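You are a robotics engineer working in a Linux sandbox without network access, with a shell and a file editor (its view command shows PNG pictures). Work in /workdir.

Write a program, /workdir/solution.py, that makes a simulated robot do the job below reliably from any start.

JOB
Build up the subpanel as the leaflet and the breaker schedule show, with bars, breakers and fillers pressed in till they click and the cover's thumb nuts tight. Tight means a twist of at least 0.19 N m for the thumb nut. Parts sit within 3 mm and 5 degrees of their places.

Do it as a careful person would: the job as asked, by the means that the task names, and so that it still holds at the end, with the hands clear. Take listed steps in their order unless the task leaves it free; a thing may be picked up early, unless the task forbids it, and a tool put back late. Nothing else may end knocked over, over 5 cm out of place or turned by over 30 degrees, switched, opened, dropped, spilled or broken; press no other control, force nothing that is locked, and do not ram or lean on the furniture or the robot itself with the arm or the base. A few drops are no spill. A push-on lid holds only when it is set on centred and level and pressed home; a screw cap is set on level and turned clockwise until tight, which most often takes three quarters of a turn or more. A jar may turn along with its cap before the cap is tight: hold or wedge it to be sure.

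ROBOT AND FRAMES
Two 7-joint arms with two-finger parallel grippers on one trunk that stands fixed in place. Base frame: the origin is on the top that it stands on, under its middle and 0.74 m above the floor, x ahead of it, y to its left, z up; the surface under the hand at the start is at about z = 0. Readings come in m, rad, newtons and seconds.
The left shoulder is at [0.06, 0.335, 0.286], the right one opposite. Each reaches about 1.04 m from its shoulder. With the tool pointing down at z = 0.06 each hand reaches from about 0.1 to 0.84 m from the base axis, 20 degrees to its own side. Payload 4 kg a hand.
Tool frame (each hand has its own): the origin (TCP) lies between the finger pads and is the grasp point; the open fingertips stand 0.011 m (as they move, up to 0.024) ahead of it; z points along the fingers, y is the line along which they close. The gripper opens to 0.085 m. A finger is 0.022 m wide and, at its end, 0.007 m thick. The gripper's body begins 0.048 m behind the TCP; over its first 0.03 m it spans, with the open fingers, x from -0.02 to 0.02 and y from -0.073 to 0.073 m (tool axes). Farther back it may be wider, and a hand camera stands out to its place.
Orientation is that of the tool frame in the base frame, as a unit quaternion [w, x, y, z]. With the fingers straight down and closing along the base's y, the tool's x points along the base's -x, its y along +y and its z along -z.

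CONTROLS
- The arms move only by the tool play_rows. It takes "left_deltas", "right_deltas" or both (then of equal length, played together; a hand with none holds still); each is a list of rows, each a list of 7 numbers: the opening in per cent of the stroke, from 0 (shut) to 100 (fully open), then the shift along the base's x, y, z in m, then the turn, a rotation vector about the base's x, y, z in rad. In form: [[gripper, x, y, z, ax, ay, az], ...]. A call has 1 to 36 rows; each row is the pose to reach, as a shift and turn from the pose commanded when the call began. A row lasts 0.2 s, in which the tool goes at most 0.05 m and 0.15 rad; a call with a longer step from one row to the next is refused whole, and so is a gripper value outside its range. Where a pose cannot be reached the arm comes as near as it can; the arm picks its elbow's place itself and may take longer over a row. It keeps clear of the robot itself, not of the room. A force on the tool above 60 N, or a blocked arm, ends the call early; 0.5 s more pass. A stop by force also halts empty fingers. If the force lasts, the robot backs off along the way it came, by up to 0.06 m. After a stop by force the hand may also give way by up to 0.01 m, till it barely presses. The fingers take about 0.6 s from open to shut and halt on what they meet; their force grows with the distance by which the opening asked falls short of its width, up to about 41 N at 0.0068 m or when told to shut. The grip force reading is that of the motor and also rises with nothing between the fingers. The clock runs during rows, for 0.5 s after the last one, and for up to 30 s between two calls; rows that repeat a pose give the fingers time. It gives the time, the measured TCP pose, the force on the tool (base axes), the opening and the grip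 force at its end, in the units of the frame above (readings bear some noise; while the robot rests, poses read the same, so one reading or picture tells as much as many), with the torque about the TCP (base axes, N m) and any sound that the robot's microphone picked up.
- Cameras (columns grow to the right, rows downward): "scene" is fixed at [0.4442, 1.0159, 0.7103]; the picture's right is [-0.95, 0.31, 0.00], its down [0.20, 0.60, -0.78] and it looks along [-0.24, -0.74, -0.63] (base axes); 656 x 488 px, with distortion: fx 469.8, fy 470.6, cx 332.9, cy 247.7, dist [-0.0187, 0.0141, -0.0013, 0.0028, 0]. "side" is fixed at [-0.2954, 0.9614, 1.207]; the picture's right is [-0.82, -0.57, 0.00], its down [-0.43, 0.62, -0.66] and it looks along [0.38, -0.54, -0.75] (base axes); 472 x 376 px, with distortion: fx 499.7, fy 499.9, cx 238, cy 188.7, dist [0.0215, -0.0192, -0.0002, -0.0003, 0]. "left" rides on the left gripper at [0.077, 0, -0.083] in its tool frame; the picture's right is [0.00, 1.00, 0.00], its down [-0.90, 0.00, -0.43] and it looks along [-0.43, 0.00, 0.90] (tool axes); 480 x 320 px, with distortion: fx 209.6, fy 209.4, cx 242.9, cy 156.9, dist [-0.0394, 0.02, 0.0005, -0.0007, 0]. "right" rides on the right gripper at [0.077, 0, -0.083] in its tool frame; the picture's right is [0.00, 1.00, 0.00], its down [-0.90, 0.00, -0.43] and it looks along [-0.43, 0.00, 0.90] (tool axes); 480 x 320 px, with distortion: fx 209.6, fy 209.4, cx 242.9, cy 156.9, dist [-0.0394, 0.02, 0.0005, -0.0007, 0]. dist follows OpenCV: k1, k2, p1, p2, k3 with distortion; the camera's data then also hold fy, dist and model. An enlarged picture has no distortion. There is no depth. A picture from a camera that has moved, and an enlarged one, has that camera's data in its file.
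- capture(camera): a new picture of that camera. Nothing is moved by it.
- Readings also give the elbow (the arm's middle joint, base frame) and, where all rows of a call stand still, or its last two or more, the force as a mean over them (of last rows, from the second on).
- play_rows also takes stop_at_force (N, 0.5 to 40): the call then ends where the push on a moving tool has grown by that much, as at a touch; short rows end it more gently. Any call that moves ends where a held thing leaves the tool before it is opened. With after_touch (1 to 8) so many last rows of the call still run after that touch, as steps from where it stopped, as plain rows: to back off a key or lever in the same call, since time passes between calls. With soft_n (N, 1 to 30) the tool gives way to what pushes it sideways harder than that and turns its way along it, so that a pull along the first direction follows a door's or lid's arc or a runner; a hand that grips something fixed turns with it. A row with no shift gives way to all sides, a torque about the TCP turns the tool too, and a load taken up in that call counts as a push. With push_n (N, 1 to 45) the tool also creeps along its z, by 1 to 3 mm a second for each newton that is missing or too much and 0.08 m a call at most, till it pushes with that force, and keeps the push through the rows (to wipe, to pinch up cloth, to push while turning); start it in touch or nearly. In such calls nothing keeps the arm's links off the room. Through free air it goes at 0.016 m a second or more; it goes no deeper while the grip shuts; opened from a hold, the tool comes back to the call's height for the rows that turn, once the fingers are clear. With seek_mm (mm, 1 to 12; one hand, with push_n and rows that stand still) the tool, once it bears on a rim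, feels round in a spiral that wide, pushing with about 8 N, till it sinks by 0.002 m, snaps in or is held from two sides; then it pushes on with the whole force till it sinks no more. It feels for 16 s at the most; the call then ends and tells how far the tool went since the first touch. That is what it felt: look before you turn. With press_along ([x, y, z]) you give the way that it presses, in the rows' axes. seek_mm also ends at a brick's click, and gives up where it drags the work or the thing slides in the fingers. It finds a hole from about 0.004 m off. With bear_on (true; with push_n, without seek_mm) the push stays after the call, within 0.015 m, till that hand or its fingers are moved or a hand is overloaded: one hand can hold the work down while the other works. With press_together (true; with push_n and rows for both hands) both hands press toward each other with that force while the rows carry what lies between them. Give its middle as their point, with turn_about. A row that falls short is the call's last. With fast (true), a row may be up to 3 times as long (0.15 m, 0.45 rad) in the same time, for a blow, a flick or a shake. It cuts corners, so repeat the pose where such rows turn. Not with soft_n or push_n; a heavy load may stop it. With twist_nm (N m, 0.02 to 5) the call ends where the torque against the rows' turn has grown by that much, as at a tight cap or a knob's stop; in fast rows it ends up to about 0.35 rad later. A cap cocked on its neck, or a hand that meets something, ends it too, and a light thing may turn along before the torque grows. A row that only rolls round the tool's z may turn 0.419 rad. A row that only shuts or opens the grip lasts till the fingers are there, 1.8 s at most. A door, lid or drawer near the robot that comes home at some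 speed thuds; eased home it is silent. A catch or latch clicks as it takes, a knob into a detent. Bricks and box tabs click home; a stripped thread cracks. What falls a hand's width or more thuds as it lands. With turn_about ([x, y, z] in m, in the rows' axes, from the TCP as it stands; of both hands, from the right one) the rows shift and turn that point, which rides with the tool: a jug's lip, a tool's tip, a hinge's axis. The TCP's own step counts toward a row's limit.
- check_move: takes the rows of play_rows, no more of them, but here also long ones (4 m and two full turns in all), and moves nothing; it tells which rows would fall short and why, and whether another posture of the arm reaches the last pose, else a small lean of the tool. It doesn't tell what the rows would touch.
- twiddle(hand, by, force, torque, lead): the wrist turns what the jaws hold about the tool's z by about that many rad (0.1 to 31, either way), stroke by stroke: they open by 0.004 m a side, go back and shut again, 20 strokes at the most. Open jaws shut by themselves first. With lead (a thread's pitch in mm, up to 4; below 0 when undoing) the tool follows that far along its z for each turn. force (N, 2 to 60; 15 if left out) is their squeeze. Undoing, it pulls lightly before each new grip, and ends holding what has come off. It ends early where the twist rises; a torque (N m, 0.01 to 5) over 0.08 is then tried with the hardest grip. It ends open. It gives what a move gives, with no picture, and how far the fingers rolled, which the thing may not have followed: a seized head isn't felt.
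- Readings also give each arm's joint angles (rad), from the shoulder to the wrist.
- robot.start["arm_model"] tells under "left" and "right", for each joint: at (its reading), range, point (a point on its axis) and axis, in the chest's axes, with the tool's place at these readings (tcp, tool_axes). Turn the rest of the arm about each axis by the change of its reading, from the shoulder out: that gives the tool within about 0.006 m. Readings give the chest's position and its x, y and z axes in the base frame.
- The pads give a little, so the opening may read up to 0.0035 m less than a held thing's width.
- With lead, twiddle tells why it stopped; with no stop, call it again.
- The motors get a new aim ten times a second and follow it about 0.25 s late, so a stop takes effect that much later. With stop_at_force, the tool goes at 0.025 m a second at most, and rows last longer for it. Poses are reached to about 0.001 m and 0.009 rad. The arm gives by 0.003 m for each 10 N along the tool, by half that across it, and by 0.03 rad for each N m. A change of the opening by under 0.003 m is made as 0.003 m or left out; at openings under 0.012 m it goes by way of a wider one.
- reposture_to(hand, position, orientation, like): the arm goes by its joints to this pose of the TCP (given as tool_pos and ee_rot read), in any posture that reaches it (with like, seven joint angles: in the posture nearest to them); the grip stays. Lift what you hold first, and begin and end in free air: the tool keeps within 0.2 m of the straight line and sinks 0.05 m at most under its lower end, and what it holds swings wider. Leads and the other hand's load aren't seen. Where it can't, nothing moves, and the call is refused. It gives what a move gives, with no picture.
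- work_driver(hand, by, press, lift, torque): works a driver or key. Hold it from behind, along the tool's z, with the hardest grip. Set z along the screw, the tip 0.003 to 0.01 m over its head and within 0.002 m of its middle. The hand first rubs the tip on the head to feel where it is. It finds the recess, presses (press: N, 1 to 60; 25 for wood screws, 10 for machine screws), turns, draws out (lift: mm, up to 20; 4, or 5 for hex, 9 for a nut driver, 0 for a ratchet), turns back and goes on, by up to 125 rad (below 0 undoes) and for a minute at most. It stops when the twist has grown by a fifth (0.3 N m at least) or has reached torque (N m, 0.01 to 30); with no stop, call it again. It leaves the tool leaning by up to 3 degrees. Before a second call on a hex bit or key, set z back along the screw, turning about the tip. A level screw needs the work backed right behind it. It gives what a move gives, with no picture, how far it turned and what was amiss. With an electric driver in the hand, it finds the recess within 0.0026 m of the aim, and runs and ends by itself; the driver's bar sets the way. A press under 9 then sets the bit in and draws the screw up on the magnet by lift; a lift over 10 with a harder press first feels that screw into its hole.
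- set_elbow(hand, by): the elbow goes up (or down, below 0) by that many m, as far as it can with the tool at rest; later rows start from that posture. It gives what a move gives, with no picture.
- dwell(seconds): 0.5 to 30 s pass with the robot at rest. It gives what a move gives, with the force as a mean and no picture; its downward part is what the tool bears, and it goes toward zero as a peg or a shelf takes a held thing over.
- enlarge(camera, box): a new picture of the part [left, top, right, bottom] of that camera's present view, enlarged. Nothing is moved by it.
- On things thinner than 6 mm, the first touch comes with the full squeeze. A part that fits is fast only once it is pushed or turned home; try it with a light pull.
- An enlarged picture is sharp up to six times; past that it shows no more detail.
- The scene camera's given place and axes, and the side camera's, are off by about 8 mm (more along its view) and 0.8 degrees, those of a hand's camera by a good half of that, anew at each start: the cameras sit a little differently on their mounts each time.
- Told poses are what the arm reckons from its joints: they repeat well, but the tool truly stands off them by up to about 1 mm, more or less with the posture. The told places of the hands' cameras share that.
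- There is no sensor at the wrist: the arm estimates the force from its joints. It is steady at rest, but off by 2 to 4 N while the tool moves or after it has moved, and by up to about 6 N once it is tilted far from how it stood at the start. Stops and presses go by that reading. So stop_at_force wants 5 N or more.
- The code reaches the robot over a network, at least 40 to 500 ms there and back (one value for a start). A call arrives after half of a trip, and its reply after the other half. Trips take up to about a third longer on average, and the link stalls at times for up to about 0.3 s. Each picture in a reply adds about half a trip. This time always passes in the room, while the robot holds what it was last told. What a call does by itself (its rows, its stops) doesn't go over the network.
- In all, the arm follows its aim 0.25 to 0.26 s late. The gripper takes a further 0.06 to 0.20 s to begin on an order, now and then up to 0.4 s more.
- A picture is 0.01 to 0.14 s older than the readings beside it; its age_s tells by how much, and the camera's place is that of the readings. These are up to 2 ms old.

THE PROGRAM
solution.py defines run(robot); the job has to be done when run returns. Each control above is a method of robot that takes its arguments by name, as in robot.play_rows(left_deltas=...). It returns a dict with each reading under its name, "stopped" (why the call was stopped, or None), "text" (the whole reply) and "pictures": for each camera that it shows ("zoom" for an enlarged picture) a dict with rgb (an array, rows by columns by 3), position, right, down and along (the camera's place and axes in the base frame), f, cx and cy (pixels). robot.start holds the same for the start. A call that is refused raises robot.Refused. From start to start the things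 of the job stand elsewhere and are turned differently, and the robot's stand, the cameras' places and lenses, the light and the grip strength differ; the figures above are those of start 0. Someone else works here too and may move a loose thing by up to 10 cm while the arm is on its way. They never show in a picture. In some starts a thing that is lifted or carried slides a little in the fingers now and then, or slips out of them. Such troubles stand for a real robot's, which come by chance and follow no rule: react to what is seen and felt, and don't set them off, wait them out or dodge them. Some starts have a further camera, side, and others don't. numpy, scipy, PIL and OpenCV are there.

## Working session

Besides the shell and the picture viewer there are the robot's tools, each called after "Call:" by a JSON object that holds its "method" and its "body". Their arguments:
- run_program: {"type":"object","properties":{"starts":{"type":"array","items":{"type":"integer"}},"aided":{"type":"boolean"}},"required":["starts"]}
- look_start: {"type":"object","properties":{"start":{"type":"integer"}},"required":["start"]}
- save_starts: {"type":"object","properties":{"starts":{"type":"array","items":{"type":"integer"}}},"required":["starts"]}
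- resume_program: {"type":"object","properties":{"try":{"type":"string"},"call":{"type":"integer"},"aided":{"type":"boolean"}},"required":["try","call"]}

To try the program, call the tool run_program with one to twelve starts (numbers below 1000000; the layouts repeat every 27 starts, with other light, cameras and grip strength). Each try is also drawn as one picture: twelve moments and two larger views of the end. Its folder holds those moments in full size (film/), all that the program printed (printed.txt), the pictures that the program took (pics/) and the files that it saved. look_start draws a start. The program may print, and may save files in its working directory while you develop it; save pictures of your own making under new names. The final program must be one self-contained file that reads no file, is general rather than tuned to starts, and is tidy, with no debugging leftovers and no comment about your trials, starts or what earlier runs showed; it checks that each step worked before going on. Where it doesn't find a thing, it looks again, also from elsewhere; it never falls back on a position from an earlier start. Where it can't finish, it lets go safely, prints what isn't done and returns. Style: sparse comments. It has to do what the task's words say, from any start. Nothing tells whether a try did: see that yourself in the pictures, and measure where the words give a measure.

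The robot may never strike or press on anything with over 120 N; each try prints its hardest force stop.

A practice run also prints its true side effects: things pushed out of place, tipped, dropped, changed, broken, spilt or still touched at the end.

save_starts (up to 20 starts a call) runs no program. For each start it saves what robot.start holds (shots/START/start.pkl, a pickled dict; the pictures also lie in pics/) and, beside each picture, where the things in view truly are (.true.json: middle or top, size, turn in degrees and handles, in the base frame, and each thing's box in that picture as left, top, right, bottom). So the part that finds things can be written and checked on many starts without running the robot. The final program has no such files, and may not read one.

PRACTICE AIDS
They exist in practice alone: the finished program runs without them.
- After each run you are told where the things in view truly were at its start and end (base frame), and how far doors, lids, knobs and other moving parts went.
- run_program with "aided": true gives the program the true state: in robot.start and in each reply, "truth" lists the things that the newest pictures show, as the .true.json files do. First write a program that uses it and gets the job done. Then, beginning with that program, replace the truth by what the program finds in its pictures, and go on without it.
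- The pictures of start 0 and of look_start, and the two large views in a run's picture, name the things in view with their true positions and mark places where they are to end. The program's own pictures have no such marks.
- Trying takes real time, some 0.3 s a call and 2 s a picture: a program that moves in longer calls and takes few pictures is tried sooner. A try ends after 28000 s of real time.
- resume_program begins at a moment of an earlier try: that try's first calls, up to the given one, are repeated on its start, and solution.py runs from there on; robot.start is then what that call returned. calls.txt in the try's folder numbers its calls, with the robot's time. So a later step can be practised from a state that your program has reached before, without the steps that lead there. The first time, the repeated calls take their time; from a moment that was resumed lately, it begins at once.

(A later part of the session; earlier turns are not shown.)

```bash
cd /workdir; cat parts/16_find* parts/20_arm*
```

```text
# ---------------------------------------------------------------- finding things

CELL = 0.002
SURE, FAIR, LIKELY = 1.35, 1.17, 0.9
# Brightness of the body, warmth and greenness of the toggle.
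BREAKERS = {'single': {'10 A breaker': (0.5, 0.5, 0.2), '15 A breaker': (0.1, -1, -0.1),
                       '20 A breaker': (-0.8, -0.38, -0.05)},
            'double': {'30 A breaker': (0.1, -0.38, -0.05), '60 A breaker': (-0.8, 0.5, -0.4)}}
KINDS = {'cable entry': 'entry', 'neutral bar': 'bar', 'ground bar': 'bar', 'cover': 'cover', 'filler': 'filler',
         'thumb nut': 'nut', **{name: kind for kind in BREAKERS for name in BREAKERS[kind]}}


class Grid:
    """Square cells on the table; rows run along x and columns along y."""

    def __init__(self, low, high):
        self.low = np.array(low[:2], float)
        self.shape = tuple(int(n) for n in np.round((np.array(high[:2]) - self.low) / CELL) + 1)

    def cells(self, points):
        return tuple(np.minimum(np.maximum((points[..., k] - self.low[k]) / CELL + 0.5, 0), size - 1).astype(int)
                     for k, size in enumerate(self.shape))

    def point(self, row, column):
        return np.r_[self.low + CELL * np.array([row, column]), 0]

    def paint(self, solids, value=1, image=None):
        image = np.zeros(self.shape, np.uint8) if image is None else image
        for solid in solids:
            outline = cv2.convexHull(np.round(16 * (solid[:, 1::-1] - self.low[::-1]) / CELL).astype(np.int32))
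            cv2.fillConvexPoly(image, outline, float(value), shift=4)
        return image


TABLE = Grid((-0.14, -1.2), (0.8, 0.8))
Rest = namedtuple('Rest', 'kind up height')
USUAL_RESTS = [Rest('cover', Z, 0.003), Rest('double', X, 0.05), Rest('double', Z, 0.045),
               Rest('single', X, 0.0248), Rest('single', Z, 0.045), Rest('bar', X, 0.011), Rest('bar', Z, 0.016),
               Rest('entry', Z, 0.0337), Rest('filler', Z, 0.0083), Rest('nut', Z, 0.015)]
ODD_RESTS = [Rest('entry', Y, 0.0132), Rest('entry', X, 0.038), Rest('double', Y, 0.076), Rest('single', Y, 0.076),
             Rest('nut', X, 0.02), Rest('filler', unit(X - 0.583 * Z), 0.015), Rest('filler', unit(Y - 0.625 * Z), 0.03)]


def resting(kind, up, place=(0, 0), yaw=0.0):
    """The pose of a part on the table with its own direction up pointing upward and its middle over place."""
    R = turn(yaw * Z) @ frame(unit(Y - up * up[1]) if abs(up[1]) < 0.9 else Z, up).T
    shape = SHAPES[kind]
    return pose(R, np.r_[np.asarray(place)[:2] - (R @ shape.centre)[:2], -(shape.corners @ R[2]).min()])


def stencil(solids, height, rim):
    """Offsets in cells of points on the solids that reach height, and of points in a rim around them all."""
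    half = int(np.abs(np.vstack(solids)[:, :2]).max() / CELL) + rim + 2
    grid = Grid((-half * CELL,) * 2, (half * CELL,) * 2)
    whole, top = (grid.paint(s for s in solids if s[:, 2].max() > level) for level in (-1, height - 2 * MM))
    zones = cv2.erode(top, disc(1)), cv2.dilate(whole, disc(rim)) - whole
    return [np.random.default_rng(0).permutation(np.argwhere(zone))[:200] - half for zone in zones]


def best_matches(inside, outside, stencils, where, least):
    """(score, row, column, stencil number) wherever a stencil covers inside well with its rim off outside."""
    everywhere, width = np.flatnonzero(where & (np.indices(where.shape).sum(0) % 2 == 0)), where.shape[1]
    hits = []
    for k, zones in enumerate(stencils):
        cells, (inner, rim) = everywhere, (zone @ (width, 1) for zone in zones)
        for count, doubt in ((8, 0.25), (32, 0.12), (200, 0)):
            scores = (inside.take(inner[:count, None] + cells, mode='clip').mean(0)
                      - outside.take(rim[:count, None] + cells, mode='clip').mean(0))
            cells, scores = cells[scores > least - doubt], scores[scores > least - doubt]
        hits.append(np.c_[scores, cells // width, cells % width, np.full(len(cells), k)])
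    hits = np.vstack(hits)
    matches = []
    while len(hits) and len(matches) < 200:
        best = hits[hits[:, 0].argmax()]
        matches.append((best[0], *best[1:].astype(int)))
        apart = np.abs(hits - best)
        hits = hits[(apart[:, 1:3].max(1) > 7) | (np.minimum(apart[:, 3], len(stencils) - apart[:, 3]) > 3)]
    return matches


def find_box(views):
    """The box is known by its twelve copper strips."""
    copper = np.max([view.on_plane(ramp(view.warmth - view.arm.wood[1], 0.1, 0.3).astype(np.float32), 0.015, 0)
                     for view in views], 0)
    strips = [block((x - 5, x + 5), (y - 16, y + 16), [0]) * MM for x, y in STRIPS]
    yaws = np.arange(-180, 0, 5) * DEG
    stencils = [stencil([strip @ turn(yaw * Z).T for strip in strips], 0, 14) for yaw in yaws]
    fits = []
    for _, row, column, k in best_matches(copper, copper, stencils, cv2.blur(copper, (70, 70)) > 0.08, 0.25)[:3]:
        for yaw in (yaws[k], yaws[k] + np.pi):
            T = pose(turn(yaw * Z), TABLE.point(row, column))
            nearest = min(views, key=lambda view: np.linalg.norm(view.project(T[:3, 3]) - view.size / 2))
            fits.append(search_fit(BOX, T, nearest, (0.02, 0.02, 0.005, 0.01, 0.01, 0.1), 0.02))
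    return max(fits, key=lambda found: found.support, default=None)


def footprints(things):
    return TABLE.paint(apply(T, shape.corners) for shape, T in things)


def candidates(views, rest, area, known):
    """(score, kind, pose) wherever the outline of a part in this rest matches the foreground."""
    kind, up, height = rest
    shape = SHAPES[kind]
    full = 360 if up[2] < 1 else 1 if kind == 'nut' else 180
    yaws = np.arange(0, full, 4 if kind == 'cover' else 10) * DEG
    stencils = [stencil([apply(resting(kind, up, yaw=yaw), solid) for solid in shape.solids], height, 4)
                for yaw in yaws]
    top = np.nan_to_num(np.fmin.reduce([view.on_plane(view.foreground, height, np.nan) for view in views]))
    solid = unknown = 1 - cv2.dilate(known, disc(3)).astype(np.float32)
    for view, z in itertools.product(views, np.linspace(0, height, int(height / 0.012) + 2)):
        solid = np.minimum(solid, view.on_plane(view.foreground, z, 1))
    around = cv2.blur(solid, (2 * int(1.3 * shape.radius / CELL) + 5,) * 2)
    where = (cv2.dilate(top, disc(1)) > 0.7) & (around < 0.75) & area & (known == 0)
    return [(score, kind, resting(kind, up, TABLE.point(row, column), yaws[k] + flip))
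            for score, row, column, k in best_matches(top, 0.7 * solid + 0.3 * top * unknown, stencils, where, 0.5)
            for flip in (0, np.pi)[:1 + (kind == 'cover')]]


def neighbours(shape, T, things):
    return [(other, place) for other, place in things
            if np.linalg.norm(place[:3, 3] - T[:3, 3]) < other.radius + shape.radius + 0.03]


def on_table(kind, T):
    """How far a resting part may be off along and about the axes; a flat nut's turn means nothing."""
    return 0.02, 0.02, 0.0004, 0.003, 0.003, 0.003 if kind == 'nut' and abs(T[2, 2]) > 0.9 else 0.5


def confirm(kind, T, views, others, name=None):
    """The part as fitted from T; a real one in plain sight scores over SURE."""
    shape = SHAPES[kind]
    near = [view for view in views if view.shows(apply(T, shape.corners)).mean() > 0.5]
    blockers = neighbours(shape, T, others)
    T, support, *_ = fit(shape, T, near, on_table(kind, T), 0.005, blockers=blockers)
    score = outline_match(shape, T, near, blockers) + support
    if name is None and score > LIKELY:
        name = name_of(kind, T, near, blockers)
    return Part(kind, name, T, score if name else 0)


def name_of(kind, T, views, blockers):
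    """What the part is by its colours, or None where they rule it out."""
    shape = SHAPES[kind]
    if kind in BREAKERS:
        wide = PITCH / 2 * (kind == 'double')
        body = tone(views, shape, T, ((-12.4 - wide, 12.4 + wide), (-38, 38), (6, 45)), blockers)
        toggle = tone(views, shape, T, ((-4.5 - wide, 4.5 + wide), (-3.9, 3.9), (60, 70.7)), blockers)
        colours = np.r_[body[0], toggle[1:]]
        return min(BREAKERS[kind], key=lambda name: np.nansum(((colours - BREAKERS[kind][name]) * (0.6, 1, 2)) ** 2))
    if kind == 'bar':
        brightness, _, greenness = tone(views, shape, T, ((-7, 7), (-50, 50), (1.5, 16)), blockers)
        return 'ground bar' if greenness > 0.12 else 'neutral bar' if brightness > -0.5 else None
    if kind == 'nut':
        _, warmth, greenness = tone(views, shape, T, ((-12, 12), (-12, 12), (5, 15)), blockers)
        return 'thumb nut' if warmth > 0.15 and greenness > 0.07 else None
    return {'entry': 'cable entry', 'filler': 'filler', 'cover': 'cover'}[kind]


class Part:
    def __init__(self, kind, name, T, score, fallen=False):
        self.kind, self.name, self.pose, self.score, self.shape = kind, name, T, score, SHAPES[kind]
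        self.fallen = fallen

    @property
    def centre(self):
        return apply(self.pose, self.shape.centre)


def find_parts(views, rests, area, taken, wanted, credible, rounds=10):
    """The parts that the views show in the area, clear of the taken (shape, pose) pairs.

    wanted counts them by name; credible tells whether to believe in one that is not sure.
    """
    wanted, taken, known, found, doubtful = Counter(wanted), list(taken), footprints(taken), [], []

    def is_open(kind, T):
        return (any(count > 0 and KINDS[name] == kind for name, count in wanted.items())
                and not known[TABLE.cells(apply(T, SHAPES[kind].centre))])

    def accept(part):
        if wanted[part.name] > 0 and is_open(part.kind, part.pose):
            wanted[part.name] -= 1
            found.append(part)
            taken.append((part.shape, part.pose))
            TABLE.paint([apply(part.pose, part.shape.corners)], 1, known)

    kinds = {KINDS[name] for name in +wanted}
    options = [entry for rest in rests if rest.kind in kinds for entry in candidates(views, rest, area, known)]
    options = ((kind, T) for _, kind, T in sorted(options, key=lambda entry: -entry[0]) if is_open(kind, T))
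    for least in [FAIR] * (rounds - 1) + [LIKELY]:
        for kind, T in itertools.islice(options, 40):
            part = confirm(kind, T, views, taken)
            if part.score > SURE:
                accept(part)
            elif credible(part):
                doubtful.append(part)
        for part in sorted(doubtful, key=lambda part: -part.score):
            if part.score > least:
                accept(part)
    return found
# ---------------------------------------------------------------- arms

STROKE = 0.085
CAMERA_MOUNT = pose(frame(np.array([-0.9027, 0, -0.4303]), np.array([-0.4303, 0, 0.9027])),
                    (0.0769, 0, -0.0828))
WIDE = (90, 0, 390, 200)
AIM = CAMERA_MOUNT[:3, :3] @ unit(np.array([0, -0.27, 1]))
JOINT_LOW = np.array([-2.1, -0.9, -1, 0.4, -3, -0.9, -2.9])
JOINT_HIGH = np.array([2.1, 1.6, 1, 2.55, 3, 1.98, 2.9])
INWARD_SWING = 1.72


def tool_axes(yaw, tilt=0.0, toward=0.0):
    """Fingers down with the camera on the side yaw, then leant by tilt with the wrist toward that heading."""
    return turn(tilt * heading(toward + np.pi / 2)) @ frame(heading(yaw - np.pi / 2), -Z)


def viewpoint(target, R, distance):
    return pose(R, target - R @ (CAMERA_MOUNT[:3, 3] + distance * AIM))


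class Arm:
    """One arm with its gripper and camera. It is planned for with the elbow straight up."""

    def __init__(self, robot, name, readings):
        self.robot, self.name, self.readings = robot, name, readings
        model = robot.start['arm_model'][name]
        chest = pose(np.array(robot.start['chest axes']).T, robot.start['chest position'])
        joints = apply(chest, np.array(model['point']))
        tcp = apply(chest, np.array(model['tcp']))
        self.shoulder = np.r_[joints[0, :2], joints[1, 2]]
        self.lengths = np.linalg.norm(np.diff([joints[1], joints[3], joints[5], tcp], axis=0), axis=1).tolist()
        self.side = np.sign(self.shoulder[1])
        sense = np.sign(model['axis'][0][2])
        self.senses = np.array([sense, 1, -sense, 1, -sense, 1, -sense])
        lens = robot.start['pictures'][name]
        self.focal, self.middle = lens['f'], np.array([lens['cx'], lens['cy']])
        self.camera_error, self.wood, self.box = np.eye(4), None, None
        self.grip, self.parked, self.load, self.heard = STROKE, False, None, ''

    def read(self, name):
        return np.array(self.readings[f'{self.name}_{name}'], float)

    @property
    def tool(self):
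        w, x, y, z = self.read('ee_rot')
        return pose(Rotation.from_quat([x, y, z, w]).as_matrix(), self.read('tool_pos'))

    @property
    def opening(self):
        return float(self.read('grip_width'))

    @property
    def joints(self):
        return self.read('joint angles') * self.senses

    def bend(self, p, z):
        """The first six joints for a TCP at p pointing along z, and the tool's axes with the wrist untwisted."""
        upper, fore, hand = self.lengths
        dx, dy, dz = (p - hand * z - self.shoulder).tolist()
        cosine = (dx * dx + dy * dy + dz * dz - upper ** 2 - fore ** 2) / (2 * upper * fore)
        elbow = math.acos(min(1, max(-1, cosine)))
        swing = math.atan2(dy, dx)
        lift = (math.atan2(math.hypot(dx, dy), dz)
                - math.atan2(fore * math.sin(elbow), upper + fore * math.cos(elbow)))
        forearm = turn((0, 0, swing)) @ turn((0, lift + elbow, 0))
        u = (z @ forearm).tolist()
        roll, pitch = math.atan2(u[1], u[0]), math.acos(min(1, max(-1, u[2])))
        if abs(roll) > 1.9:
            roll, pitch = wrap(roll + np.pi), -pitch
        link = forearm @ turn((-pitch * math.sin(roll), pitch * math.cos(roll), 0)) * (-1, -1, 1)
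        return [swing, lift, 0, elbow, roll, pitch], link

    def posture(self, T):
        angles, link = self.bend(T[:3, 3], T[:3, 2])
        x = T[:3, 0] @ link
        return np.array(angles + [wrap(math.atan2(x[1], x[0]) - angles[4])])

    def slack(self, T):
        """The least distance of a joint from its working range's end; below 0 is out of reach."""
        angles = self.posture(T)
        x, y, _ = T[:3, 3] - self.lengths[2] * T[:3, 2]
        from_other_arm = math.hypot(x - self.shoulder[0], y + self.shoulder[1])
        return min(*(angles - JOINT_LOW).tolist(), *((JOINT_HIGH - angles) * (1, 1, 1, 3, 1, 1, 1)).tolist(),
                   2 * (INWARD_SWING + self.side * angles[0]), 4 * (from_other_arm - 0.1))

    def arc(self, stops):
        """Poses through the stops that swing about the shoulder and keep the last joint in range."""
        wrists = np.array([T[:3, 3] - self.lengths[2] * T[:3, 2] - self.shoulder for T in stops])
        swings, radii = np.arctan2(wrists[:, 1], wrists[:, 0]), np.hypot(wrists[:, 0], wrists[:, 1])
        nodes = np.c_[swings, radii, [T[2, 3] for T in stops], [T[:3, 2] for T in stops]]
        ahead = max(wrists[:, 0].max(), 0.3)
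        first, last = (self.posture(T)[[4, 6]].sum() for T in (stops[0], stops[-1]))
        twist = self.joints[[4, 6]].sum()
        first = twist + wrap(first - twist)
        lengths = np.linalg.norm(np.diff(nodes, axis=0) * (0.5, 1, 1, 0.4, 0.4, 0.4), axis=1) + 1e-4
        marks = np.r_[0, np.cumsum(lengths)] / lengths.sum()
        path = []
        for t in np.linspace(0, 1, int(max(lengths.sum() / 0.025, abs(last - first) / 0.2)) + 2)[1:]:
            swing, radius, height, *z = (np.interp(t, marks, column) for column in nodes.T)
            z = unit(np.array(z))
            p = self.shoulder + min(radius, ahead / max(np.cos(swing), 0.01)) * heading(swing) + self.lengths[2] * z
            p[2] = height
            path.append(pose(self.bend(p, z)[1] @ turn((first + t * (last - first)) * Z), p))
        return path

    def call(self, control, **options):
        reply = getattr(self.robot, control)(**options)
        self.readings.update((key, value) for key, value in reply.items() if key.startswith(('left_', 'right_')))
        self.heard += str(reply.get('heard') or '')
        return reply

    def rows(self, poses):
        tool, last, rows = self.tool, np.zeros(3), []
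        for T in poses:
            step = step_between(tool, T)
            if np.linalg.norm(step[3:] - last) > np.pi:
                step[3:] -= 2 * np.pi * unit(step[3:])
            last = step[3:]
            rows.append([100 * self.grip / STROKE, *map(float, step)])
        return rows

    def spaced(self, path, pace):
        """The way from the present pose through path, cut into steps that fit a row."""
        limits = np.array([pace, min(0.14, pace * 4)])
        nodes = [self.tool] + list(path)
        steps = [step_between(A, B) for A, B in zip(nodes, nodes[1:])]
        costs = [max(1e-6, (np.linalg.norm(step.reshape(2, 3), axis=1) / limits).max()) for step in steps]
        marks = np.r_[0, np.cumsum(costs)]
        poses = []
        for mark in np.linspace(0, marks[-1], int(marks[-1]) + 2)[1:]:
            k = min(np.searchsorted(marks, mark) - 1, len(steps) - 1)
            poses.append(nudged(nodes[k], steps[k] * (mark - marks[k]) / costs[k], nodes[k][:3, 3]))
        return poses

    def can_follow(self, path):
        poses = self.spaced(path, 0.045)
        poses = poses[::-1][::len(poses) // 36 + 1][::-1]
        try:
            reply = self.robot.check_move(**{f'{self.name}_deltas': self.rows(poses)})
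        except self.robot.Refused:
            return False
        return 'fall short' not in reply['text']

    def follow(self, path, pace=0.04, rest=0, **options):
        """Plays the path, and gives the last reply; a stop ends it early."""
        self.parked = False
        poses = self.spaced(path, pace)
        poses += poses[-1:] * rest
        for first in range(0, len(poses), 36):
            reply = self.call('play_rows', **{f'{self.name}_deltas': self.rows(poses[first:first + 36])}, **options)
            if reply['stopped']:
                break
        return reply

    def set_grip(self, opening):
        self.grip = min(STROKE, max(0.0, opening))
        return self.call('play_rows', **{f'{self.name}_deltas': [[100 * self.grip / STROKE] + [0.0] * 6] * 2})

    def is_at(self, T, within=0.004):
        step = step_between(self.tool, T)
        return np.linalg.norm(step[:3]) < within and np.linalg.norm(step[3:]) < 8 * within

    def is_twisted(self):
        return (np.abs(wrap(self.joints - self.posture(self.tool))) > (1, 1, 1, 1, 2.2, 1.2, 4)).any()

    def reposture(self, T):
        x, y, z, w = Rotation.from_matrix(T[:3, :3]).as_quat()
        try:
            self.call('reposture_to', hand=self.name, position=T[:3, 3].tolist(), orientation=[w, x, y, z],
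                      like=(self.posture(T) * self.senses).tolist())
        except self.robot.Refused:
            pass

    def picture(self, box=WIDE):
        zoom = self.robot.enlarge(camera=self.name, box=[int(round(v)) for v in box])['pictures']['zoom']
        return View(zoom, self)

    def close_up(self, shape, T, margin):
        local = apply(inverse(self.tool @ CAMERA_MOUNT @ self.camera_error) @ T, shape.corners)
        uv = self.middle + self.focal * local[:, :2] / np.maximum(local[:, 2:], 0.02)
        uv = np.clip(uv, 0, (480, 320))
        size = np.ptp(uv, axis=0) + 2 * margin * self.focal / max(0.05, local[:, 2].mean())
        half = np.clip(max(size[0], 1.5 * size[1]), 96, 480) * np.array([1 / 2, 1 / 3])
        middle = np.clip((uv.min(0) + uv.max(0)) / 2, half, (480, 320) - half)
        return self.picture(np.r_[middle - half, middle + half])
```

```bash
cd /workdir; cat parts/25_calib* parts/30_table* parts/35_strays*
```

```text
def is_aloft(T):
    """Whether the open hand is clear of all that can stand on the table, unseen."""
    points = apply(T, hand_shape(85).corners)
    x, y, z = points.T
    by_robot = np.hypot(x[:, None] - (0, 0.06, 0.06), y[:, None] - (0, 0.335, -0.335)).min()
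    return z.min() > 0.14 and (x < np.where(z > 0.3, 0.58, 0.52)).all() and by_robot > 0.11


def orbit(arm, target, tilts, distances, count):
    """Poses for views of target from sides as different as can be."""
    leans = [(0, 0)] + list(itertools.product(np.array(tilts) * DEG, np.arange(0, 360, 30) * DEG))
    options = [viewpoint(target, tool_axes(yaw * DEG, *lean), distance)
               for lean in leans for yaw in range(0, 360, 30) for distance in distances]
    options = [T for T in options if arm.slack(T) > 0.2 and is_aloft(T)]
    chosen = options[:1]
    while options and len(chosen) < count:
        chosen.append(max(options, key=lambda T: min(
            3 * np.linalg.norm(T[:3, 2] - C[:3, 2]) + np.linalg.norm(T[:3, 0] - C[:3, 0]) for C in chosen)))
    return sorted(chosen, key=lambda T: arm.posture(T)[6])


def calibrate(arm, views, box):
    """Sets the error of the arm's camera mount from views of the box, and gives the box's pose."""
    spread = (0.01, 0.01, 0.01, 0.02, 0.02, 0.02)
    box = shifted(box, -box[2, 3] * Z)
    for reach in (0.022, 0.006):
        sightings = []
        for view in views:
            found = search_fit(BOX, box, view, spread, reach)
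            for depth in (-0.012, 0.012) * (found.support < 0.7):
                found = likeliest(found, search_fit(BOX, shifted(box, depth * view.camera[:3, 2]), view, spread, reach))
            if found.support > 0.55:
                noise = np.linalg.inv(found.information) + np.diag(np.repeat([0.4 * MM, 0.07 * DEG], 3) ** 2)
                sightings.append((view.told, inverse(view.camera) @ found.pose,
                                  np.linalg.cholesky(np.linalg.inv(noise)).T))

        def unpack(x, box=box):
            return pose(turn(x[3:6]), x[:3]), nudged(box, x[6:], box[:3, 3])

        def misfit(x):
            error, place = unpack(x)
            terms = [weight @ step_between(place, told @ error @ seen) for told, seen, weight in sightings]
            return np.concatenate(terms + [x[:6] / np.repeat([0.01, 0.02], 3), x[6:] / spread,
                                           place[:2, 2] / 0.002])

        arm.camera_error, box = unpack(least_squares(misfit, np.zeros(12), x_scale=0.001, loss='soft_l1').x)
    return box
# ---------------------------------------------------------------- the table

class Table:
    """What stands on the table: the box with what is built into it, loose parts and other things."""

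    def __init__(self, arms):
        self.box, self.built, self.parts, self.phantoms = pose(p=-Z), BOX, [], []
        self.field = self.area = self.strange = self.familiar = np.ones(TABLE.shape, bool)
        self.clutter = np.zeros(TABLE.shape, np.float32)
        self.posts = [(arm.shoulder, 0.36) for arm in arms] + [((0, 0), 2)]

    def things(self, without=()):
        return [(self.built, self.box)] + [(part.shape, part.pose) for part in self.parts if part not in without]

    def in_box(self, point, margin=0.0):
        return (np.abs(apply(inverse(self.box), point)[:2]) < BOX.corners.max(0)[:2] + margin).all()

    def forget(self, part):
        self.parts.remove(part)
        if part.score < SURE:
            self.phantoms.append(part)

    def is_credible(self, part):
        return all(np.linalg.norm(part.centre - phantom.centre) > 0.02 for phantom in self.phantoms)

    def map_clutter(self, views, place=None):
        """Heights for whatever is neither wood nor a known thing; cards at the back rise toward the wall."""
        bare, odd = np.zeros((2, 2, *TABLE.shape), np.uint8)
        seen = np.zeros(TABLE.shape, bool)
        for view in views:
            mask = (view.foreground > 0.5).astype(np.float32)
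            known = view.silhouette(self.things(), 5)
            mask[known & (mask > 0)] = 0.5
            for level, height in enumerate((0.01, 0.025)):
                values = view.on_plane(mask, height, np.nan)
                bare[level] += values < 0.25
                odd[level] += values > 0.75
                seen |= np.isfinite(values)
        strange = ((odd > ~self.strange) & (bare == 0)).any(0)
        if place is not None:
            seen &= TABLE.paint([drum(0.2, 0, 1, *place[:2])]) > 0
        self.strange = np.where(seen, strange, self.strange) & (cv2.dilate(footprints(self.things()), disc(5)) == 0)
        clutter = cv2.morphologyEx(self.strange.astype(np.uint8), cv2.MORPH_OPEN, disc(1))
        clutter = cv2.morphologyEx(clutter, cv2.MORPH_CLOSE, disc(9))
        clutter = cv2.morphologyEx(clutter, cv2.MORPH_OPEN, disc(4))
        x = TABLE.low[0] + CELL * np.arange(TABLE.shape[0])[:, None]
        front = np.maximum.accumulate(np.where(clutter, -1, x), 0)
        heights = np.where(front > 0.45, np.clip(1.9 * (x - front), 0.01, 0.28), 0.04) * clutter
        wall = np.maximum(maximum_filter1d(front[-1], 250), 0.66)
        self.clutter = np.where(x > wall, 2, heights).astype(np.float32)

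    def unexplained(self, view):
        """Where in the view a fallen part may show: not on wood, and less so on a known part."""
        loose = [(part.shape, part.pose) for part in self.parts if part.kind != 'cover']
        return (cv2.dilate(view.foreground, disc(4)) * (1 - 0.5 * view.silhouette(loose, 2))).astype(np.float32)

    def mark_out(self):
        """Parts are set down in the field, where the job's things lie, and looked for in the area around it."""
        hull = TABLE.paint([np.vstack([apply(T, shape.corners) for shape, T in self.things()])])
        beyond = CELL * cv2.distanceTransform(1 - hull, cv2.DIST_L2, 5)
        bulky = cv2.morphologyEx((self.clutter > 0).astype(np.uint8), cv2.MORPH_OPEN, np.ones((45, 45)))
        self.field, self.area = beyond < 0.02, (beyond < 0.35) & (cv2.erode(bulky, disc(4)) == 0)
        self.familiar = cv2.dilate(self.strange.astype(np.uint8), disc(5)) > 0

    def oddities(self):
        """Places of unknown things that have turned up since the first survey, the biggest first."""
        new = cv2.morphologyEx((self.strange & self.area & ~self.familiar).astype(np.uint8), cv2.MORPH_OPEN, disc(1))
        _, _, stats, middles = cv2.connectedComponentsWithStats(new)
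        return [TABLE.point(*middles[k, ::-1]) for k in np.argsort(-stats[:, 4])[1:] if stats[k, 4] > 20]

    def surface(self, without=(), box=True):
        things = [(PAN, self.box), *self.things(without)][0 if box else 2:]
        solids = [apply(T, solid) for shape, T in things for solid in shape.solids]
        solids += [drum(0.056, 0, height, *place[:2], sides=16) for place, height in self.posts]
        tops = np.zeros_like(self.clutter)
        for solid in sorted(solids, key=lambda solid: solid[:, 2].max()):
            TABLE.paint([solid], solid[:, 2].max(), tops)
        return tops

    def heights(self, without=(), box=True):
        """What the hands keep above."""
        tops = self.surface(without, box)
        return cv2.dilate(np.maximum(self.clutter, tops + np.float32(3 * MM) * (tops > 0)), disc(2))

    def admits(self, shape, T):
        """Whether the shape at T keeps clear of the box and of what is in it."""
        local = inverse(self.box) @ T
        points = apply(local, shape.points)
        points = points[points[:, 2] < 0.09]
        near = apply(inverse(local), self.built.points[self.built.points[:, 2] > 0.03])
        near = near[np.abs(near[:, :2]).max(1) < 0.06]
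        return not (PAN.contains(points).any() or self.built.contains(points).any() or shape.contains(near).any())

    def spots(self, heights):
        """Places among the job's things, each with the radius of bare wood around it."""
        room = CELL * cv2.distanceTransform((heights == 0).astype(np.uint8), cv2.DIST_L2, 5)
        cells = 12 * np.argwhere(((room > 0.015) & self.field)[::12, ::12])
        return np.array([np.r_[TABLE.point(*cell)[:2], room[tuple(cell)]] for cell in cells]).reshape(-1, 3)


def clearance(heights, shape, T):
    points = apply(T, shape.points)
    return (points[:, 2] - heights[TABLE.cells(points)]).min()
# ---------------------------------------------------------------- parts that have fallen

RANDOM = np.random.default_rng(0)
ASPECTS = unit(RANDOM.normal(size=(400, 3))).astype(np.float32)


@lru_cache(None)
def aspects(kind):
    """For each of the ASPECTS, some of the part's edge points seen from there, their tangents and their weight."""
    shape = SHAPES[kind]
    seen = [shape.visible_edges(shape.centre + 0.3 * direction)[0] for direction in ASPECTS]
    picks = np.array([indices[np.linspace(0, len(indices) - 1, 48).astype(int)] for indices in seen])
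    edges = np.concatenate([shape.points[picks] - shape.centre, shape.tangents[picks]], 1)
    return edges.transpose(0, 2, 1).astype(np.float32), np.array([len(indices) for indices in seen])


def edge_evidence(kind, R, centres, view, slopes):
    """How much of the part's edges the view bears out, for each of many poses."""
    edges, weights = aspects(kind)
    to_camera = inverse(view.camera)
    R, centres = (to_camera[:3, :3] @ R).astype(np.float32), apply(to_camera, centres).astype(np.float32)
    aspect = (np.einsum('nij,ni->nj', R, centres) @ ASPECTS.T).argmin(1)
    points, tangents = np.split(R @ edges[aspect], 2, 2)
    points = points + centres[..., None]
    x, y = points[:, 0] / points[:, 2], points[:, 1] / points[:, 2]
    angle = np.arctan2(x * tangents[:, 2] - tangents[:, 0], tangents[:, 1] - y * tangents[:, 2])
    u, v = (np.clip(view.focal * w + middle + 0.5, 0, size - 1).astype(int)
            for w, middle, size in zip((x, y), view.middle, view.size))
    direction = (angle * 8 / np.pi + 16.5).astype(int) % 8
    return slopes.take((direction * view.size[1] + v) * view.size[0] + u).mean(1) * weights[aspect]


def tumbles(kind, count, chance, surface):
    """Random poses, as turns and middles, of a part that has come down where chance is high."""
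    shape = SHAPES[kind]
    sides = [resting(kind, up)[:3, :3] for up in ([Z] if kind == 'cover' else (X, Y, Z, Z, -X, -Y, -Z))]
    leans = RANDOM.normal(size=(count, 3)) * RANDOM.choice([0.02, 0.15, 0.4], (count, 1))
    leans[:, 2] = 0
    R = (Rotation.from_rotvec(leans) * Rotation.from_rotvec(RANDOM.uniform(0, 2 * np.pi, (count, 1)) * Z)).as_matrix()
    R = R @ np.array(sides)[RANDOM.integers(len(sides), size=count)]
    cells = np.argwhere(chance > 0)[RANDOM.choice((chance > 0).sum(), count, p=chance[chance > 0] / chance.sum())]
    centres = np.c_[TABLE.low + CELL * cells, np.zeros(count)]
    points = np.tensordot(RANDOM.permutation(shape.points)[:60] - shape.centre, R, (1, 2)) + centres
    centres[:, 2] = (surface[TABLE.cells(points)] - points[..., 2]).max(0)
    return R, centres


def anneal(kind, views, masks, R, centres):
    """Climbs from the best of many poses to where the views show the part's edges within their masks."""
    shape, tries, middle = SHAPES[kind], 1, centres.mean(0)
    for step, keep in ((4, 1000), (3, 400), (2, 200), (1.3, 80), (0.8, 30), (0.6, 10)):
        scores = np.zeros(len(R))
        for view, mask in zip(views, masks):
            slopes = view.slopes(step * MM * view.focal / np.linalg.norm(view.camera[:3, 3] - middle))
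            slopes = np.array([mask * (image - cv2.blur(image, (25, 25)) + 0.9) - 1 for image in slopes])
            slopes[:, [0, -1]] = slopes[..., [0, -1]] = -0.1
            for k in range(0, len(R), 2000):
                scores[k:k + 2000] += edge_evidence(kind, R[k:k + 2000], centres[k:k + 2000], view, slopes)
        best = scores.reshape(-1, tries).argmax(1) + np.arange(0, len(R), tries)
        best, tries = best[np.argsort(-scores[best])], 20
        axes = R[best, :, 2:] if kind == 'nut' else R[best]
        traits = np.c_[centres[best] / 0.008, axes.reshape(len(best), -1)].round()[:20 * keep]
        best = best[np.sort(np.unique(traits, axis=0, return_index=True)[1])[:keep]]
        moves = RANDOM.normal(size=(len(best), tries, 6)) * step * MM * np.sign(np.arange(tries))[:, None]
        moves = moves.reshape(-1, 6)
        R = Rotation.from_rotvec(1.2 * moves[:, 3:] / shape.radius).as_matrix() @ R[best].repeat(tries, 0)
        centres = centres[best].repeat(tries, 0) + 0.8 * moves[:, :3]
    return [pose(r, centre - r @ shape.centre) for r, centre in zip(R[::tries], centres[::tries])]


def changes(before, after):
    """How surely each pixel has changed since a picture from about the same place."""
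    old, new = (cv2.GaussianBlur(view.edge_image[..., :3], (0, 0), 1) for view in (before, after))
    corners = apply(after.camera, block((-0.1, 0.1), (-0.1, 0.1), [0.31]))
    matrix = cv2.getPerspectiveTransform(*(view.project(corners).astype(np.float32) for view in (before, after)))
    old = cv2.warpPerspective(old, matrix, after.size, borderMode=cv2.BORDER_REPLICATE)
    new = new * np.median(old / new, axis=(0, 1))
    step = np.maximum(new - cv2.dilate(old, disc(1)), cv2.erode(old, disc(1)) - new).max(2)
    return ramp(cv2.GaussianBlur(np.clip(step, 0, 30), (0, 0), 2), 6, 12)


def find_fallen(name, views, masks, table, area):
    """The part in any pose in the area, from views with masks of where it may show, or None."""
    kind = KINDS[name]
    shape = SHAPES[kind]
    chance = np.max([np.prod([view.on_plane(mask, z, 0.5) for view, mask in zip(views, masks)], 0)
                     for z in np.arange(0.008, 0.1, 0.012)], 0) * area
    if chance.max() < 0.1:
        return None
    surface, fits = table.surface(), []
    R, centres = map(np.concatenate, zip(*(tumbles(kind, 10000, chance.astype(float), surface) for _ in range(12))))
    for T in anneal(kind, views, masks, R, centres):
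        others = neighbours(shape, T, table.things())
        found = fit(shape, T, views, (0.003,) * 3 + (0.1,) * 3, 0.003, blockers=others)
        points = apply(found.pose, shape.points)
        sunk = [other.contains(apply(inverse(at), points), -MM) for other, at in others] + [points[:, 2] < -0.002]
        allowed = np.prod([sample(mask, view.project(points[view.shows(points)])).mean()
                           for view, mask in zip(views, masks) if view.shows(points).any()])
        fits.append((found.evidence * allowed * (1 - 4 * np.any(sunk, 0).mean()), found))
    merit, found = best_of(fits)
    return Part(kind, name, found.pose, found.support, fallen=True) if merit > 0 and found.support > 0.45 else None
```

```bash
cd /workdir; cat parts/40_plan* parts/45_steps*
```

```text
# ---------------------------------------------------------------- planning

SLACK, HOVER = 0.1, 0.1
# How much wider than a part the fingers stand to take it and to let it go.
PLAY, RELEASE = 0.009, 0.006
# The tool's pose in the part's frame; a hand that comes askew turns the part by skew as it shuts.
Grasp = namedtuple('Grasp', 'tool width play skew', defaults=(PLAY, np.eye(4)))
Move = namedtuple('Move', 'arm grasp goal')
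# How far the hand may lean, and how far from upright a part may be let go to tip onto its base.
LEAN, TIPPING = 57 * DEG, {'filler': 35 * DEG, 'nut': 25 * DEG}
PAD = block(np.arange(-10, 11, 2.5), [0], np.arange(-29, 0, 2.5)) * MM
AROUND = [heading(angle * DEG) for angle in range(0, 180, 30)]

# Closing axis, width and middle (mm) of the ways to hold a part for moving it.
ON_BREAKER = [(Y, 76, (0, 0, 28)), (Y, 40, (0, 0, 59)), (Z, 45, (0, 34, 22.5)), (Z, 45, (0, -34, 22.5)),
              (Z, 60, (0, 18, 30)), (Z, 60, (0, -18, 30))]
PINCHES = {'single': ON_BREAKER + [(X, 24.8, (0, 0, 30))],
           'double': ON_BREAKER + [(X, 50.2, (0, 0, 30))],
           'bar': [(Z, 24, (0, y, 12)) for y in (0, -24, 24)] + [(X, 14, (0, 0, 9))],
           'entry': [(Y, 13.2, (0, 0, 19)), (X, 38, (0, 0, 19))],
           'filler': [(Y, 30, (0, 0, 19)), (X, 8, (0, 0, 19)), (Y, 47.6, (0, 0, 7)), (X, 24.6, (0, 0, 7))],
           'nut': [(closing, 25.6, (0, 0, 12)) for closing in AROUND],
           'cover': []}

# Closing axes, width, fingertip places (mm) and leans (degrees) of the ways to hold a part for seating it.
SEAT_HOLDS = {'single': ([Y], 40, [(0, 0, 45.5)], (0, 12, 24, 36)),
              'double': ([Y], 40, [(0, 0, 45.5)], (0, 12, 24, 36)),
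              'bar': ([X], 8, [(0, 24, 16.4), (0, -24, 16.4)], (0, 10, 20)),
              'entry': ([Y], 13.2, [(0, 0, 14)], (0, 12, 24)),
              'filler': ([Y], 30, [(0, 0, 8.8)], (0, 12, 24, 36)),
              'cover': ([X, Y], 24, [(0, 0, 7)], (0, 12, 24)),
              'nut': (AROUND, 25.6, [(0, 0, 5)], (0, 6, 10, 14))}
# The same for pressing on its top with the fingers shut.
PRESSES = {'bar': ([Y], 0, [(0, 0, 24)], (0, 12, 24)), 'filler': ([X, Y], 0, [(0, 0, 22.7)], (0, 12, 24, 36))}


def grasp_at(closing, approach, tip, width):
    return Grasp(pose(frame(closing, approach), tip - tip_reach(width) * approach), width)


def grasps_from_above(closings, width, tips, leans):
    for closing, tip, lean, s in itertools.product(closings, tips, {*leans, *(-lean for lean in leans)}, (1, -1)):
        lift = 11 * np.sin(abs(lean) * DEG) + min(2, abs(lean) / 9)
        yield grasp_at(s * closing, turn(lean * DEG * closing) @ -Z, (tip + lift * Z) * MM, width * MM)


def loose_grasps(kind, T, bold):
    """Holds of a part as it lies, with the fingers leaning; bold ones also come off centre or askew."""
    up = T[2, :3]
    shifts = list(itertools.product((0, 0.007, -0.007), (0, 0.004, 0.009))) if bold else [(0, 0)]
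    twists = np.array([(0, 0), (22, 0), (-22, 0), (0, 16), (0, -16)][:1 + 4 * bold]) * DEG
    leans = np.array([0, 20, -20, 35, -35, 45, -45, 55, -55][:5 if bold else 9]) * DEG
    for closing, width, middle in PINCHES[kind]:
        if abs(closing @ up) < (0.7 if bold else 0.35):
            down = unit(closing * (closing @ up) - up)
            across = np.cross(closing, down)
            for (aside, lift), twist, lean, s in itertools.product(shifts, twists, leans, (1, -1)):
                approach = turn(lean * closing) @ down
                tip = np.array(middle) * MM + aside * across + 0.006 * approach
                play = 0.02 if twist.any() else PLAY
                skew = turn(twist @ (down, across))
                tilt = abs(skew @ closing @ up) * (width * MM + play + 0.014) / 2
                tip += up * (lift + max(0, 0.003 + tilt + 0.011 * abs(np.sin(lean)) - apply(T, tip)[2]))
                yield grasp_at(s * closing, approach, tip, width * MM)._replace(play=play,
                                                                                skew=pose(skew, tip - skew @ tip))


def touches_on_top(kind, T):
    """Ways to rest the shut fingertips, or an edge of them, on top of a part that lies on the table."""
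    shape = SHAPES[kind]
    corners = apply(T, shape.corners)
    spots = apply(T, shape.centre + np.outer((0, 0.6, -0.6), Y) * shape.corners[:, 1].max())
    spots[:, 2] = corners[:, 2].max() - MM
    if corners[:, 2].min() < MM and spots[0, 2] < 0.06:
        for spot, yaw, (tilt, side) in itertools.product(
                spots[shape.contains(apply(inverse(T), spots))], np.arange(0, 360, 30) * DEG,
                [(0, 0), *itertools.product((15 * DEG, 30 * DEG), np.arange(0, 360, 90) * DEG)]):
            R = tool_axes(yaw, tilt, yaw + side)
            edge = np.array([0.011 * np.cos(side), -0.007 * np.sin(side), 0]) * (tilt > 0)
            yield Grasp(inverse(T) @ pose(R, spot - R @ (edge + tip_reach(0) * Z)), 0, 0)


def hand_on(width, play):
    return hand_shape(round(min(STROKE, width + play) / MM))


def is_sound(kind, grasp, up):
    """Whether the open hand comes down over the part untouched, and both pads then bear on it."""
    shape, pads = SHAPES[kind], [PAD + (0, s * (grasp.width / 2 - MM), tip_reach(grasp.width)) for s in (-1, 1)]
    if min(shape.contains(apply(grasp.tool, pad)).sum() for pad in pads) < (3 if kind in TIPPING else 7):
        return False
    hand, tool = hand_on(grasp.width, grasp.play), grasp.skew @ grasp.tool
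    return not (shape.hides(apply(tool, hand.points[hand.points[:, 2] > -0.06]), 10 * up, MM).any()
                or hand.hides(apply(inverse(tool), shape.points), -10 * up @ tool[:3, :3], MM).any())


def sides_up(kind, toward):
    """The directions that may point up as the part is set down, the nearest to toward first."""
    ups = {tuple(rest.up * (x, y, 1)) for rest in USUAL_RESTS + ODD_RESTS if rest.kind == kind
           for x in (1, -1) for y in (1, -1)}
    return sorted(np.array(sorted(ups)), key=lambda up: -up @ toward)


def settled(kind, T):
    """The pose in which a part comes to rest that is let go at T, just over the table."""
    shape, up = SHAPES[kind], T[:3, :3] @ sides_up(kind, T[2, :3])[0]
    T = nudged(T, np.r_[0, 0, 0, np.cross(up, Z) / np.sinc(np.arccos(min(1, up[2])) / np.pi)], apply(T, shape.centre))
    return shifted(T, -apply(T, shape.corners)[:, 2].min() * Z)


def best_of(options):
    """The option that begins with the greatest ease."""
    return max(options, key=lambda option: option[0], default=None)


def ranked(options):
    return sorted((option for option in options if option[0] > 0), key=lambda option: -option[0])


class Planner:
    """Finds the next move that brings a part toward its seat, as if the parts in without were gone."""

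    def __init__(self, cell, part, seat=np.eye(4), without=()):
        self.table, self.arms, self.barred = cell.table, cell.arms, cell.barred
        self.kind, self.seat, self.meetings = part.kind, cell.table.box @ seat, {}
        self.heights, self.around = (self.table.heights([part, *without], box) for box in (True, False))

    @cached_property
    def seatings(self):
        return self.ways_in(SEAT_HOLDS[self.kind])

    def ways_in(self, holds):
        """The handiest Moves that end with the part in its seat; a hand leans only where it has to."""
        angles = {'cover': [0], 'nut': range(0, 360, 30)}.get(self.kind, [0, 180])
        goals = [self.seat @ pose(turn(angle * DEG * Z)) for angle in angles]
        ways = []
        for arm, grasp in itertools.product(self.arms, grasps_from_above(*holds)):
            wound = (goal for goal in goals if self.kind != 'nut' or arm.posture(goal @ grasp.tool)[6] < -1.9)
            for ease, goal in ranked((self.ease(arm, goal, grasp, self.around), goal) for goal in wound):
                if self.table.admits(hand_on(grasp.width, RELEASE), goal @ grasp.tool):
                    straightness = grasp.tool[2, 2] ** (200 if self.kind == 'nut' else 6)
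                    ways.append((min(ease, 0.5) * straightness, Move(arm, grasp, goal)))
                    break
        return [way for way in ways if way[0] > 0.7 * best_of(ways)[0]]

    def ease(self, arm, T, grasp, heights=None):
        """Above 0 where the arm can come down to this hold of the part at T; the more the better."""
        tool, heights = T @ grasp.tool, self.heights if heights is None else heights
        slack = arm.slack(tool) if -tool[2, 2] > np.cos(LEAN) else 0
        if slack > SLACK:
            slack = min(slack, arm.slack(shifted(tool, HOVER * Z)) + 0.05)
        if slack <= SLACK or clearance(heights, hand_on(grasp.width, grasp.play), tool) < MM:
            return 0
        if any(arm is other and np.abs(step_between(tool, pose) * (5, 5, 5, 1, 1, 1)).max() < 0.15
               for other, pose in self.barred):
            return 0
        return min(slack, 0.45) + 0.2 * (clearance(heights, hand_on(grasp.width, 0.024), tool) > 0)

    def snug_ease(self, arm, T, grasp):
        """The same for a hand that may also reach into the narrows of the box."""
        ease = self.ease(arm, T, grasp)
        if not ease and self.table.in_box(T[:3, 3], 0.05):
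            ease = 0.5 * self.ease(arm, T, grasp, self.around)
            return ease and ease * self.table.admits(hand_on(grasp.width, grasp.play), T @ grasp.tool)
        return ease

    def direct(self, T):
        """The best way from T straight into the seat, with its ease."""
        judge = self.snug_ease if self.table.in_box(T[:3, 3]) else self.ease
        options = ranked((judge(move.arm, T, move.grasp), ease, move) for ease, move in self.seatings
                         if T[2, 2] > 0.97 or T[2, 2] > 0.8 and is_sound(self.kind, move.grasp, T[2, :3]))
        best = max(options, key=lambda option: option[0] + 4 * option[1], default=None)
        return best and best[::2]

    def holds(self, T, bold=False):
        """The sound holds of the part at T, the handiest and nearest to its middle first."""
        shape, options = SHAPES[self.kind], []
        for arm, grasp in itertools.product(self.arms, loose_grasps(self.kind, T, bold)):
            ease = (self.snug_ease if bold else self.ease)(arm, T @ grasp.skew, grasp)
            lever = np.linalg.norm(apply(inverse(grasp.tool), shape.centre)[0])
            options.append((ease * (1 - 6 * lever) * (0.6 if grasp.play > PLAY else 1), arm, grasp))
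        return (option for option in ranked(options) if is_sound(self.kind, option[2], T[2, :3]))

    @cached_property
    def spots(self):
        return self.table.spots(self.heights)

    def can_land(self, grasp, up):
        return -grasp.tool[:3, 2] @ up > np.cos(LEAN + TIPPING.get(self.kind, 0) * (up[2] == 1))

    def landings(self, arm, grasp, up, near):
        """Poses at which the arm can let go of the part so that it rests with up upward, the handiest first."""
        if not self.can_land(grasp, up):
            return
        excess = np.arccos(min(1, -grasp.tool[:3, 2] @ up)) - LEAN
        if excess > 0:
            up = turn((excess + 2 * DEG) * unit(np.cross(grasp.tool[:3, 2], up))) @ up
        T = resting(self.kind, up)
        flat, hand = apply(T, SHAPES[self.kind].corners), apply(T @ grasp.tool, hand_on(grasp.width, 0).corners)
        raised = np.clip(1.5 * MM - hand[:, 2].min(), 0, 0.007 * (self.kind in TIPPING)) * Z
        spots = self.spots[self.spots[:, 2] > np.hypot(flat[:, 0], flat[:, 1]).max() + 0.002]
        reach = np.linalg.norm(spots[:, :2] - arm.shoulder[:2], axis=1)
        costs = (0.3 * np.linalg.norm(spots[:, :2] - near[:2], axis=1) + np.maximum(np.abs(reach - 0.42), 0.1)
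                 - 2 * np.minimum(spots[:, 2], 0.07))
        chosen = []
        for spot in spots[np.argsort(costs)] * (1, 1, 0):
            if len(chosen) < 30 and all(np.linalg.norm(spot - other) > 0.05 for other in chosen):
                chosen.append(spot)
                poses = [pose(turn(yaw * DEG * Z), spot + raised) @ T for yaw in range(0, 360, 30)]
                yield from ranked((self.ease(arm, goal, grasp), goal) for goal in poses)

    def set_upright(self, arm, grasp, near, tries=90):
        """Where to stand the held part so that it can go into its seat from there."""
        options = []
        for ease, T in itertools.islice(self.landings(arm, grasp, Z, near), tries):
            onward = self.direct(settled(self.kind, T))
            if onward:
                options.append((min(ease, onward[0]), T))
                if options[-1][0] > 0.5:
                    break
        return best_of(options)

    def by_table(self, T, tries=8):
        options = []
        for ease, arm, grasp in itertools.islice((hold for hold in self.holds(T) if self.can_land(hold[2], Z)), tries):
            landing = self.set_upright(arm, grasp, self.table.box[:3, 3], 12 * tries)
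            if landing:
                options.append((min(ease, landing[0]) + 0.3 * min(-grasp.tool[2, 2], -(T @ grasp.tool)[2, 2]),
                                Move(arm, grasp, landing[1])))
                if options[-1][0] > 0.7:
                    break
        return best_of(options)

    def meeting(self, arm, grasp):
        """Where a bar held on its side is passed to the other hand: (ease, its pose, the other's hold)."""
        key = arm, (grasp.tool.round(3) + 0).tobytes()
        if key not in self.meetings:
            other, end = self.arms[arm is self.arms[0]], np.sign(grasp.tool[1, 3])
            theirs = next(hold for hold in grasps_from_above(*SEAT_HOLDS['bar'][:3], [0])
                          if hold.tool[1, 3] * end < 0 > hold.tool[1, 0] * end)
            options = []
            for x, y, yaw in itertools.product((0.24, 0.3, 0.36), np.linspace(-0.15, 0.15, 7), range(0, 360, 15)):
                T = shifted(resting('bar', unit(Z - np.sign(grasp.tool[0, 2]) * X), (x, y), yaw * DEG), 0.13 * Z)
                if (T @ grasp.tool)[1, 2] * arm.side < -0.45:
                    slack = min(arm.slack(T @ grasp.tool), other.slack(T @ theirs.tool))
                    over_box = self.table.in_box(T[:3, 3], 0.04)
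                    options.append((min(slack, 0.45) - 0.1 * over_box - 0.1 * abs(y), T, theirs))
            self.meetings[key] = best_of(options)
        return self.meetings[key]

    def by_hand(self, T):
        """A bar is taken by one end, with the camera and any lean toward that end, and passed on."""
        options = []
        for ease, arm, grasp in self.holds(T) if self.kind == 'bar' else []:
            camera, _, approach, place = grasp.tool[1]
            if abs(grasp.tool[0, 2]) > 0.8 and camera * place > 0.01 and approach * place < 1e-4:
                meeting = self.meeting(arm, grasp)[0]
                if meeting > SLACK:
                    options.append((min(ease, meeting + 0.2) - 0.2 * abs(approach), Move(arm, grasp, None)))
        return best_of(options)

    def after_pass(self, arm, grasp):
        for _, move in self.seatings:
            if move.arm is arm and np.allclose(move.grasp.tool, grasp.tool):
                return 'seat', move
        landing = self.set_upright(arm, grasp, self.table.box[:3, 3])
        if landing is None:
            raise Trouble('there is no room to stand the bar')
        return 'set down', Move(arm, grasp, landing[1])

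    def onward(self, T, tries=8):
        for action, way in (('seat', self.direct), ('pass', self.by_hand),
                            ('set down', lambda T: self.by_table(T, tries))):
            option = way(T)
            if option:
                return action, option[1]

    def set_aside(self, T, suits, bold=False):
        """A Move that lays the part elsewhere at a pose that suits, if need be on another side."""
        for up, holds in zip(sides_up(self.kind, T[2, :3]), itertools.tee(self.holds(T, bold), 3)):
            for _, arm, grasp in itertools.islice((hold for hold in holds if self.can_land(hold[2], up)), 8):
                for ease, goal in itertools.islice(self.landings(arm, grasp, up, self.table.box[:3, 3]), 0, 150, 3):
                    if ease > 0.3 and suits(settled(self.kind, goal)):
                        return 'set down', Move(arm, grasp, goal)

    def drag_out(self, T):
        """A Move that draws the part along the table, under the shut fingertips, to where it can be held."""
        points = apply(T, SHAPES[self.kind].points)
        touches = ranked((self.ease(arm, T, grasp) * (0.5 - (T @ grasp.tool)[2, 2]), arm, grasp)
                         for arm, grasp in itertools.product(self.arms, touches_on_top(self.kind, T)))[:12]
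        for distance, angle in itertools.product((0.03, 0.06, 0.09, 0.12), range(0, 360, 15)):
            shifts = np.linspace(0, distance * heading(angle * DEG), 7)
            snags = [(self.heights[TABLE.cells(points + shift)] > points[:, 2] + MM).sum() for shift in shifts]
            if touches and max(snags) == snags[0] and not snags[-1]:
                ease, arm, grasp = best_of((min(self.ease(arm, shifted(T, shift), grasp) for shift in shifts[2::2])
                                            * ease, arm, grasp) for ease, arm, grasp in touches)
                if ease and next(self.holds(shifted(T, shifts[-1])), [0])[0] > 0.5:
                    return 'drag', Move(arm, grasp, shifted(T, shifts[-1]))

    def next_move(self, T):
        """What to do with the part at T, and the Move; None where there is no way."""
        def suits(goal):
            return self.onward(goal, 2)

        if self.seatings:
            return self.onward(T) or self.set_aside(T, suits) or self.drag_out(T) or self.set_aside(T, suits, True)
def slot(number):
    return (number - 2.5) * PITCH


# The leaflet's steps with the schedule: each part and its place (mm) in the box. The box's x runs
# along the rows from the left, its y toward the notches at the back.
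STEPS = [('cable entry', (-NOTCH, 103.45, 27)), ('cable entry', (NOTCH, 103.45, 27)),
         ('neutral bar', (-HOLDER, 0, 3)), ('ground bar', (HOLDER, 0, 3)),
         ('60 A breaker', (slot(0.5), ROW, 15)), ('15 A breaker', (slot(2), ROW, 15)),
         ('20 A breaker', (slot(3), ROW, 15)), ('10 A breaker', (slot(4), ROW, 15)),
         ('20 A breaker', (slot(1), -ROW, 15)), ('30 A breaker', (slot(2.5), -ROW, 15)),
         ('15 A breaker', (slot(4), -ROW, 15)), ('20 A breaker', (slot(5), -ROW, 15)),
         ('cover', (0, 0, RIM)),
         ('filler', (slot(5), ROW, 57.5)), ('filler', (slot(0), -ROW, 57.5)),
         ('thumb nut', (-STUD, 0, 64)), ('thumb nut', (STUD, 0, 64))]
```

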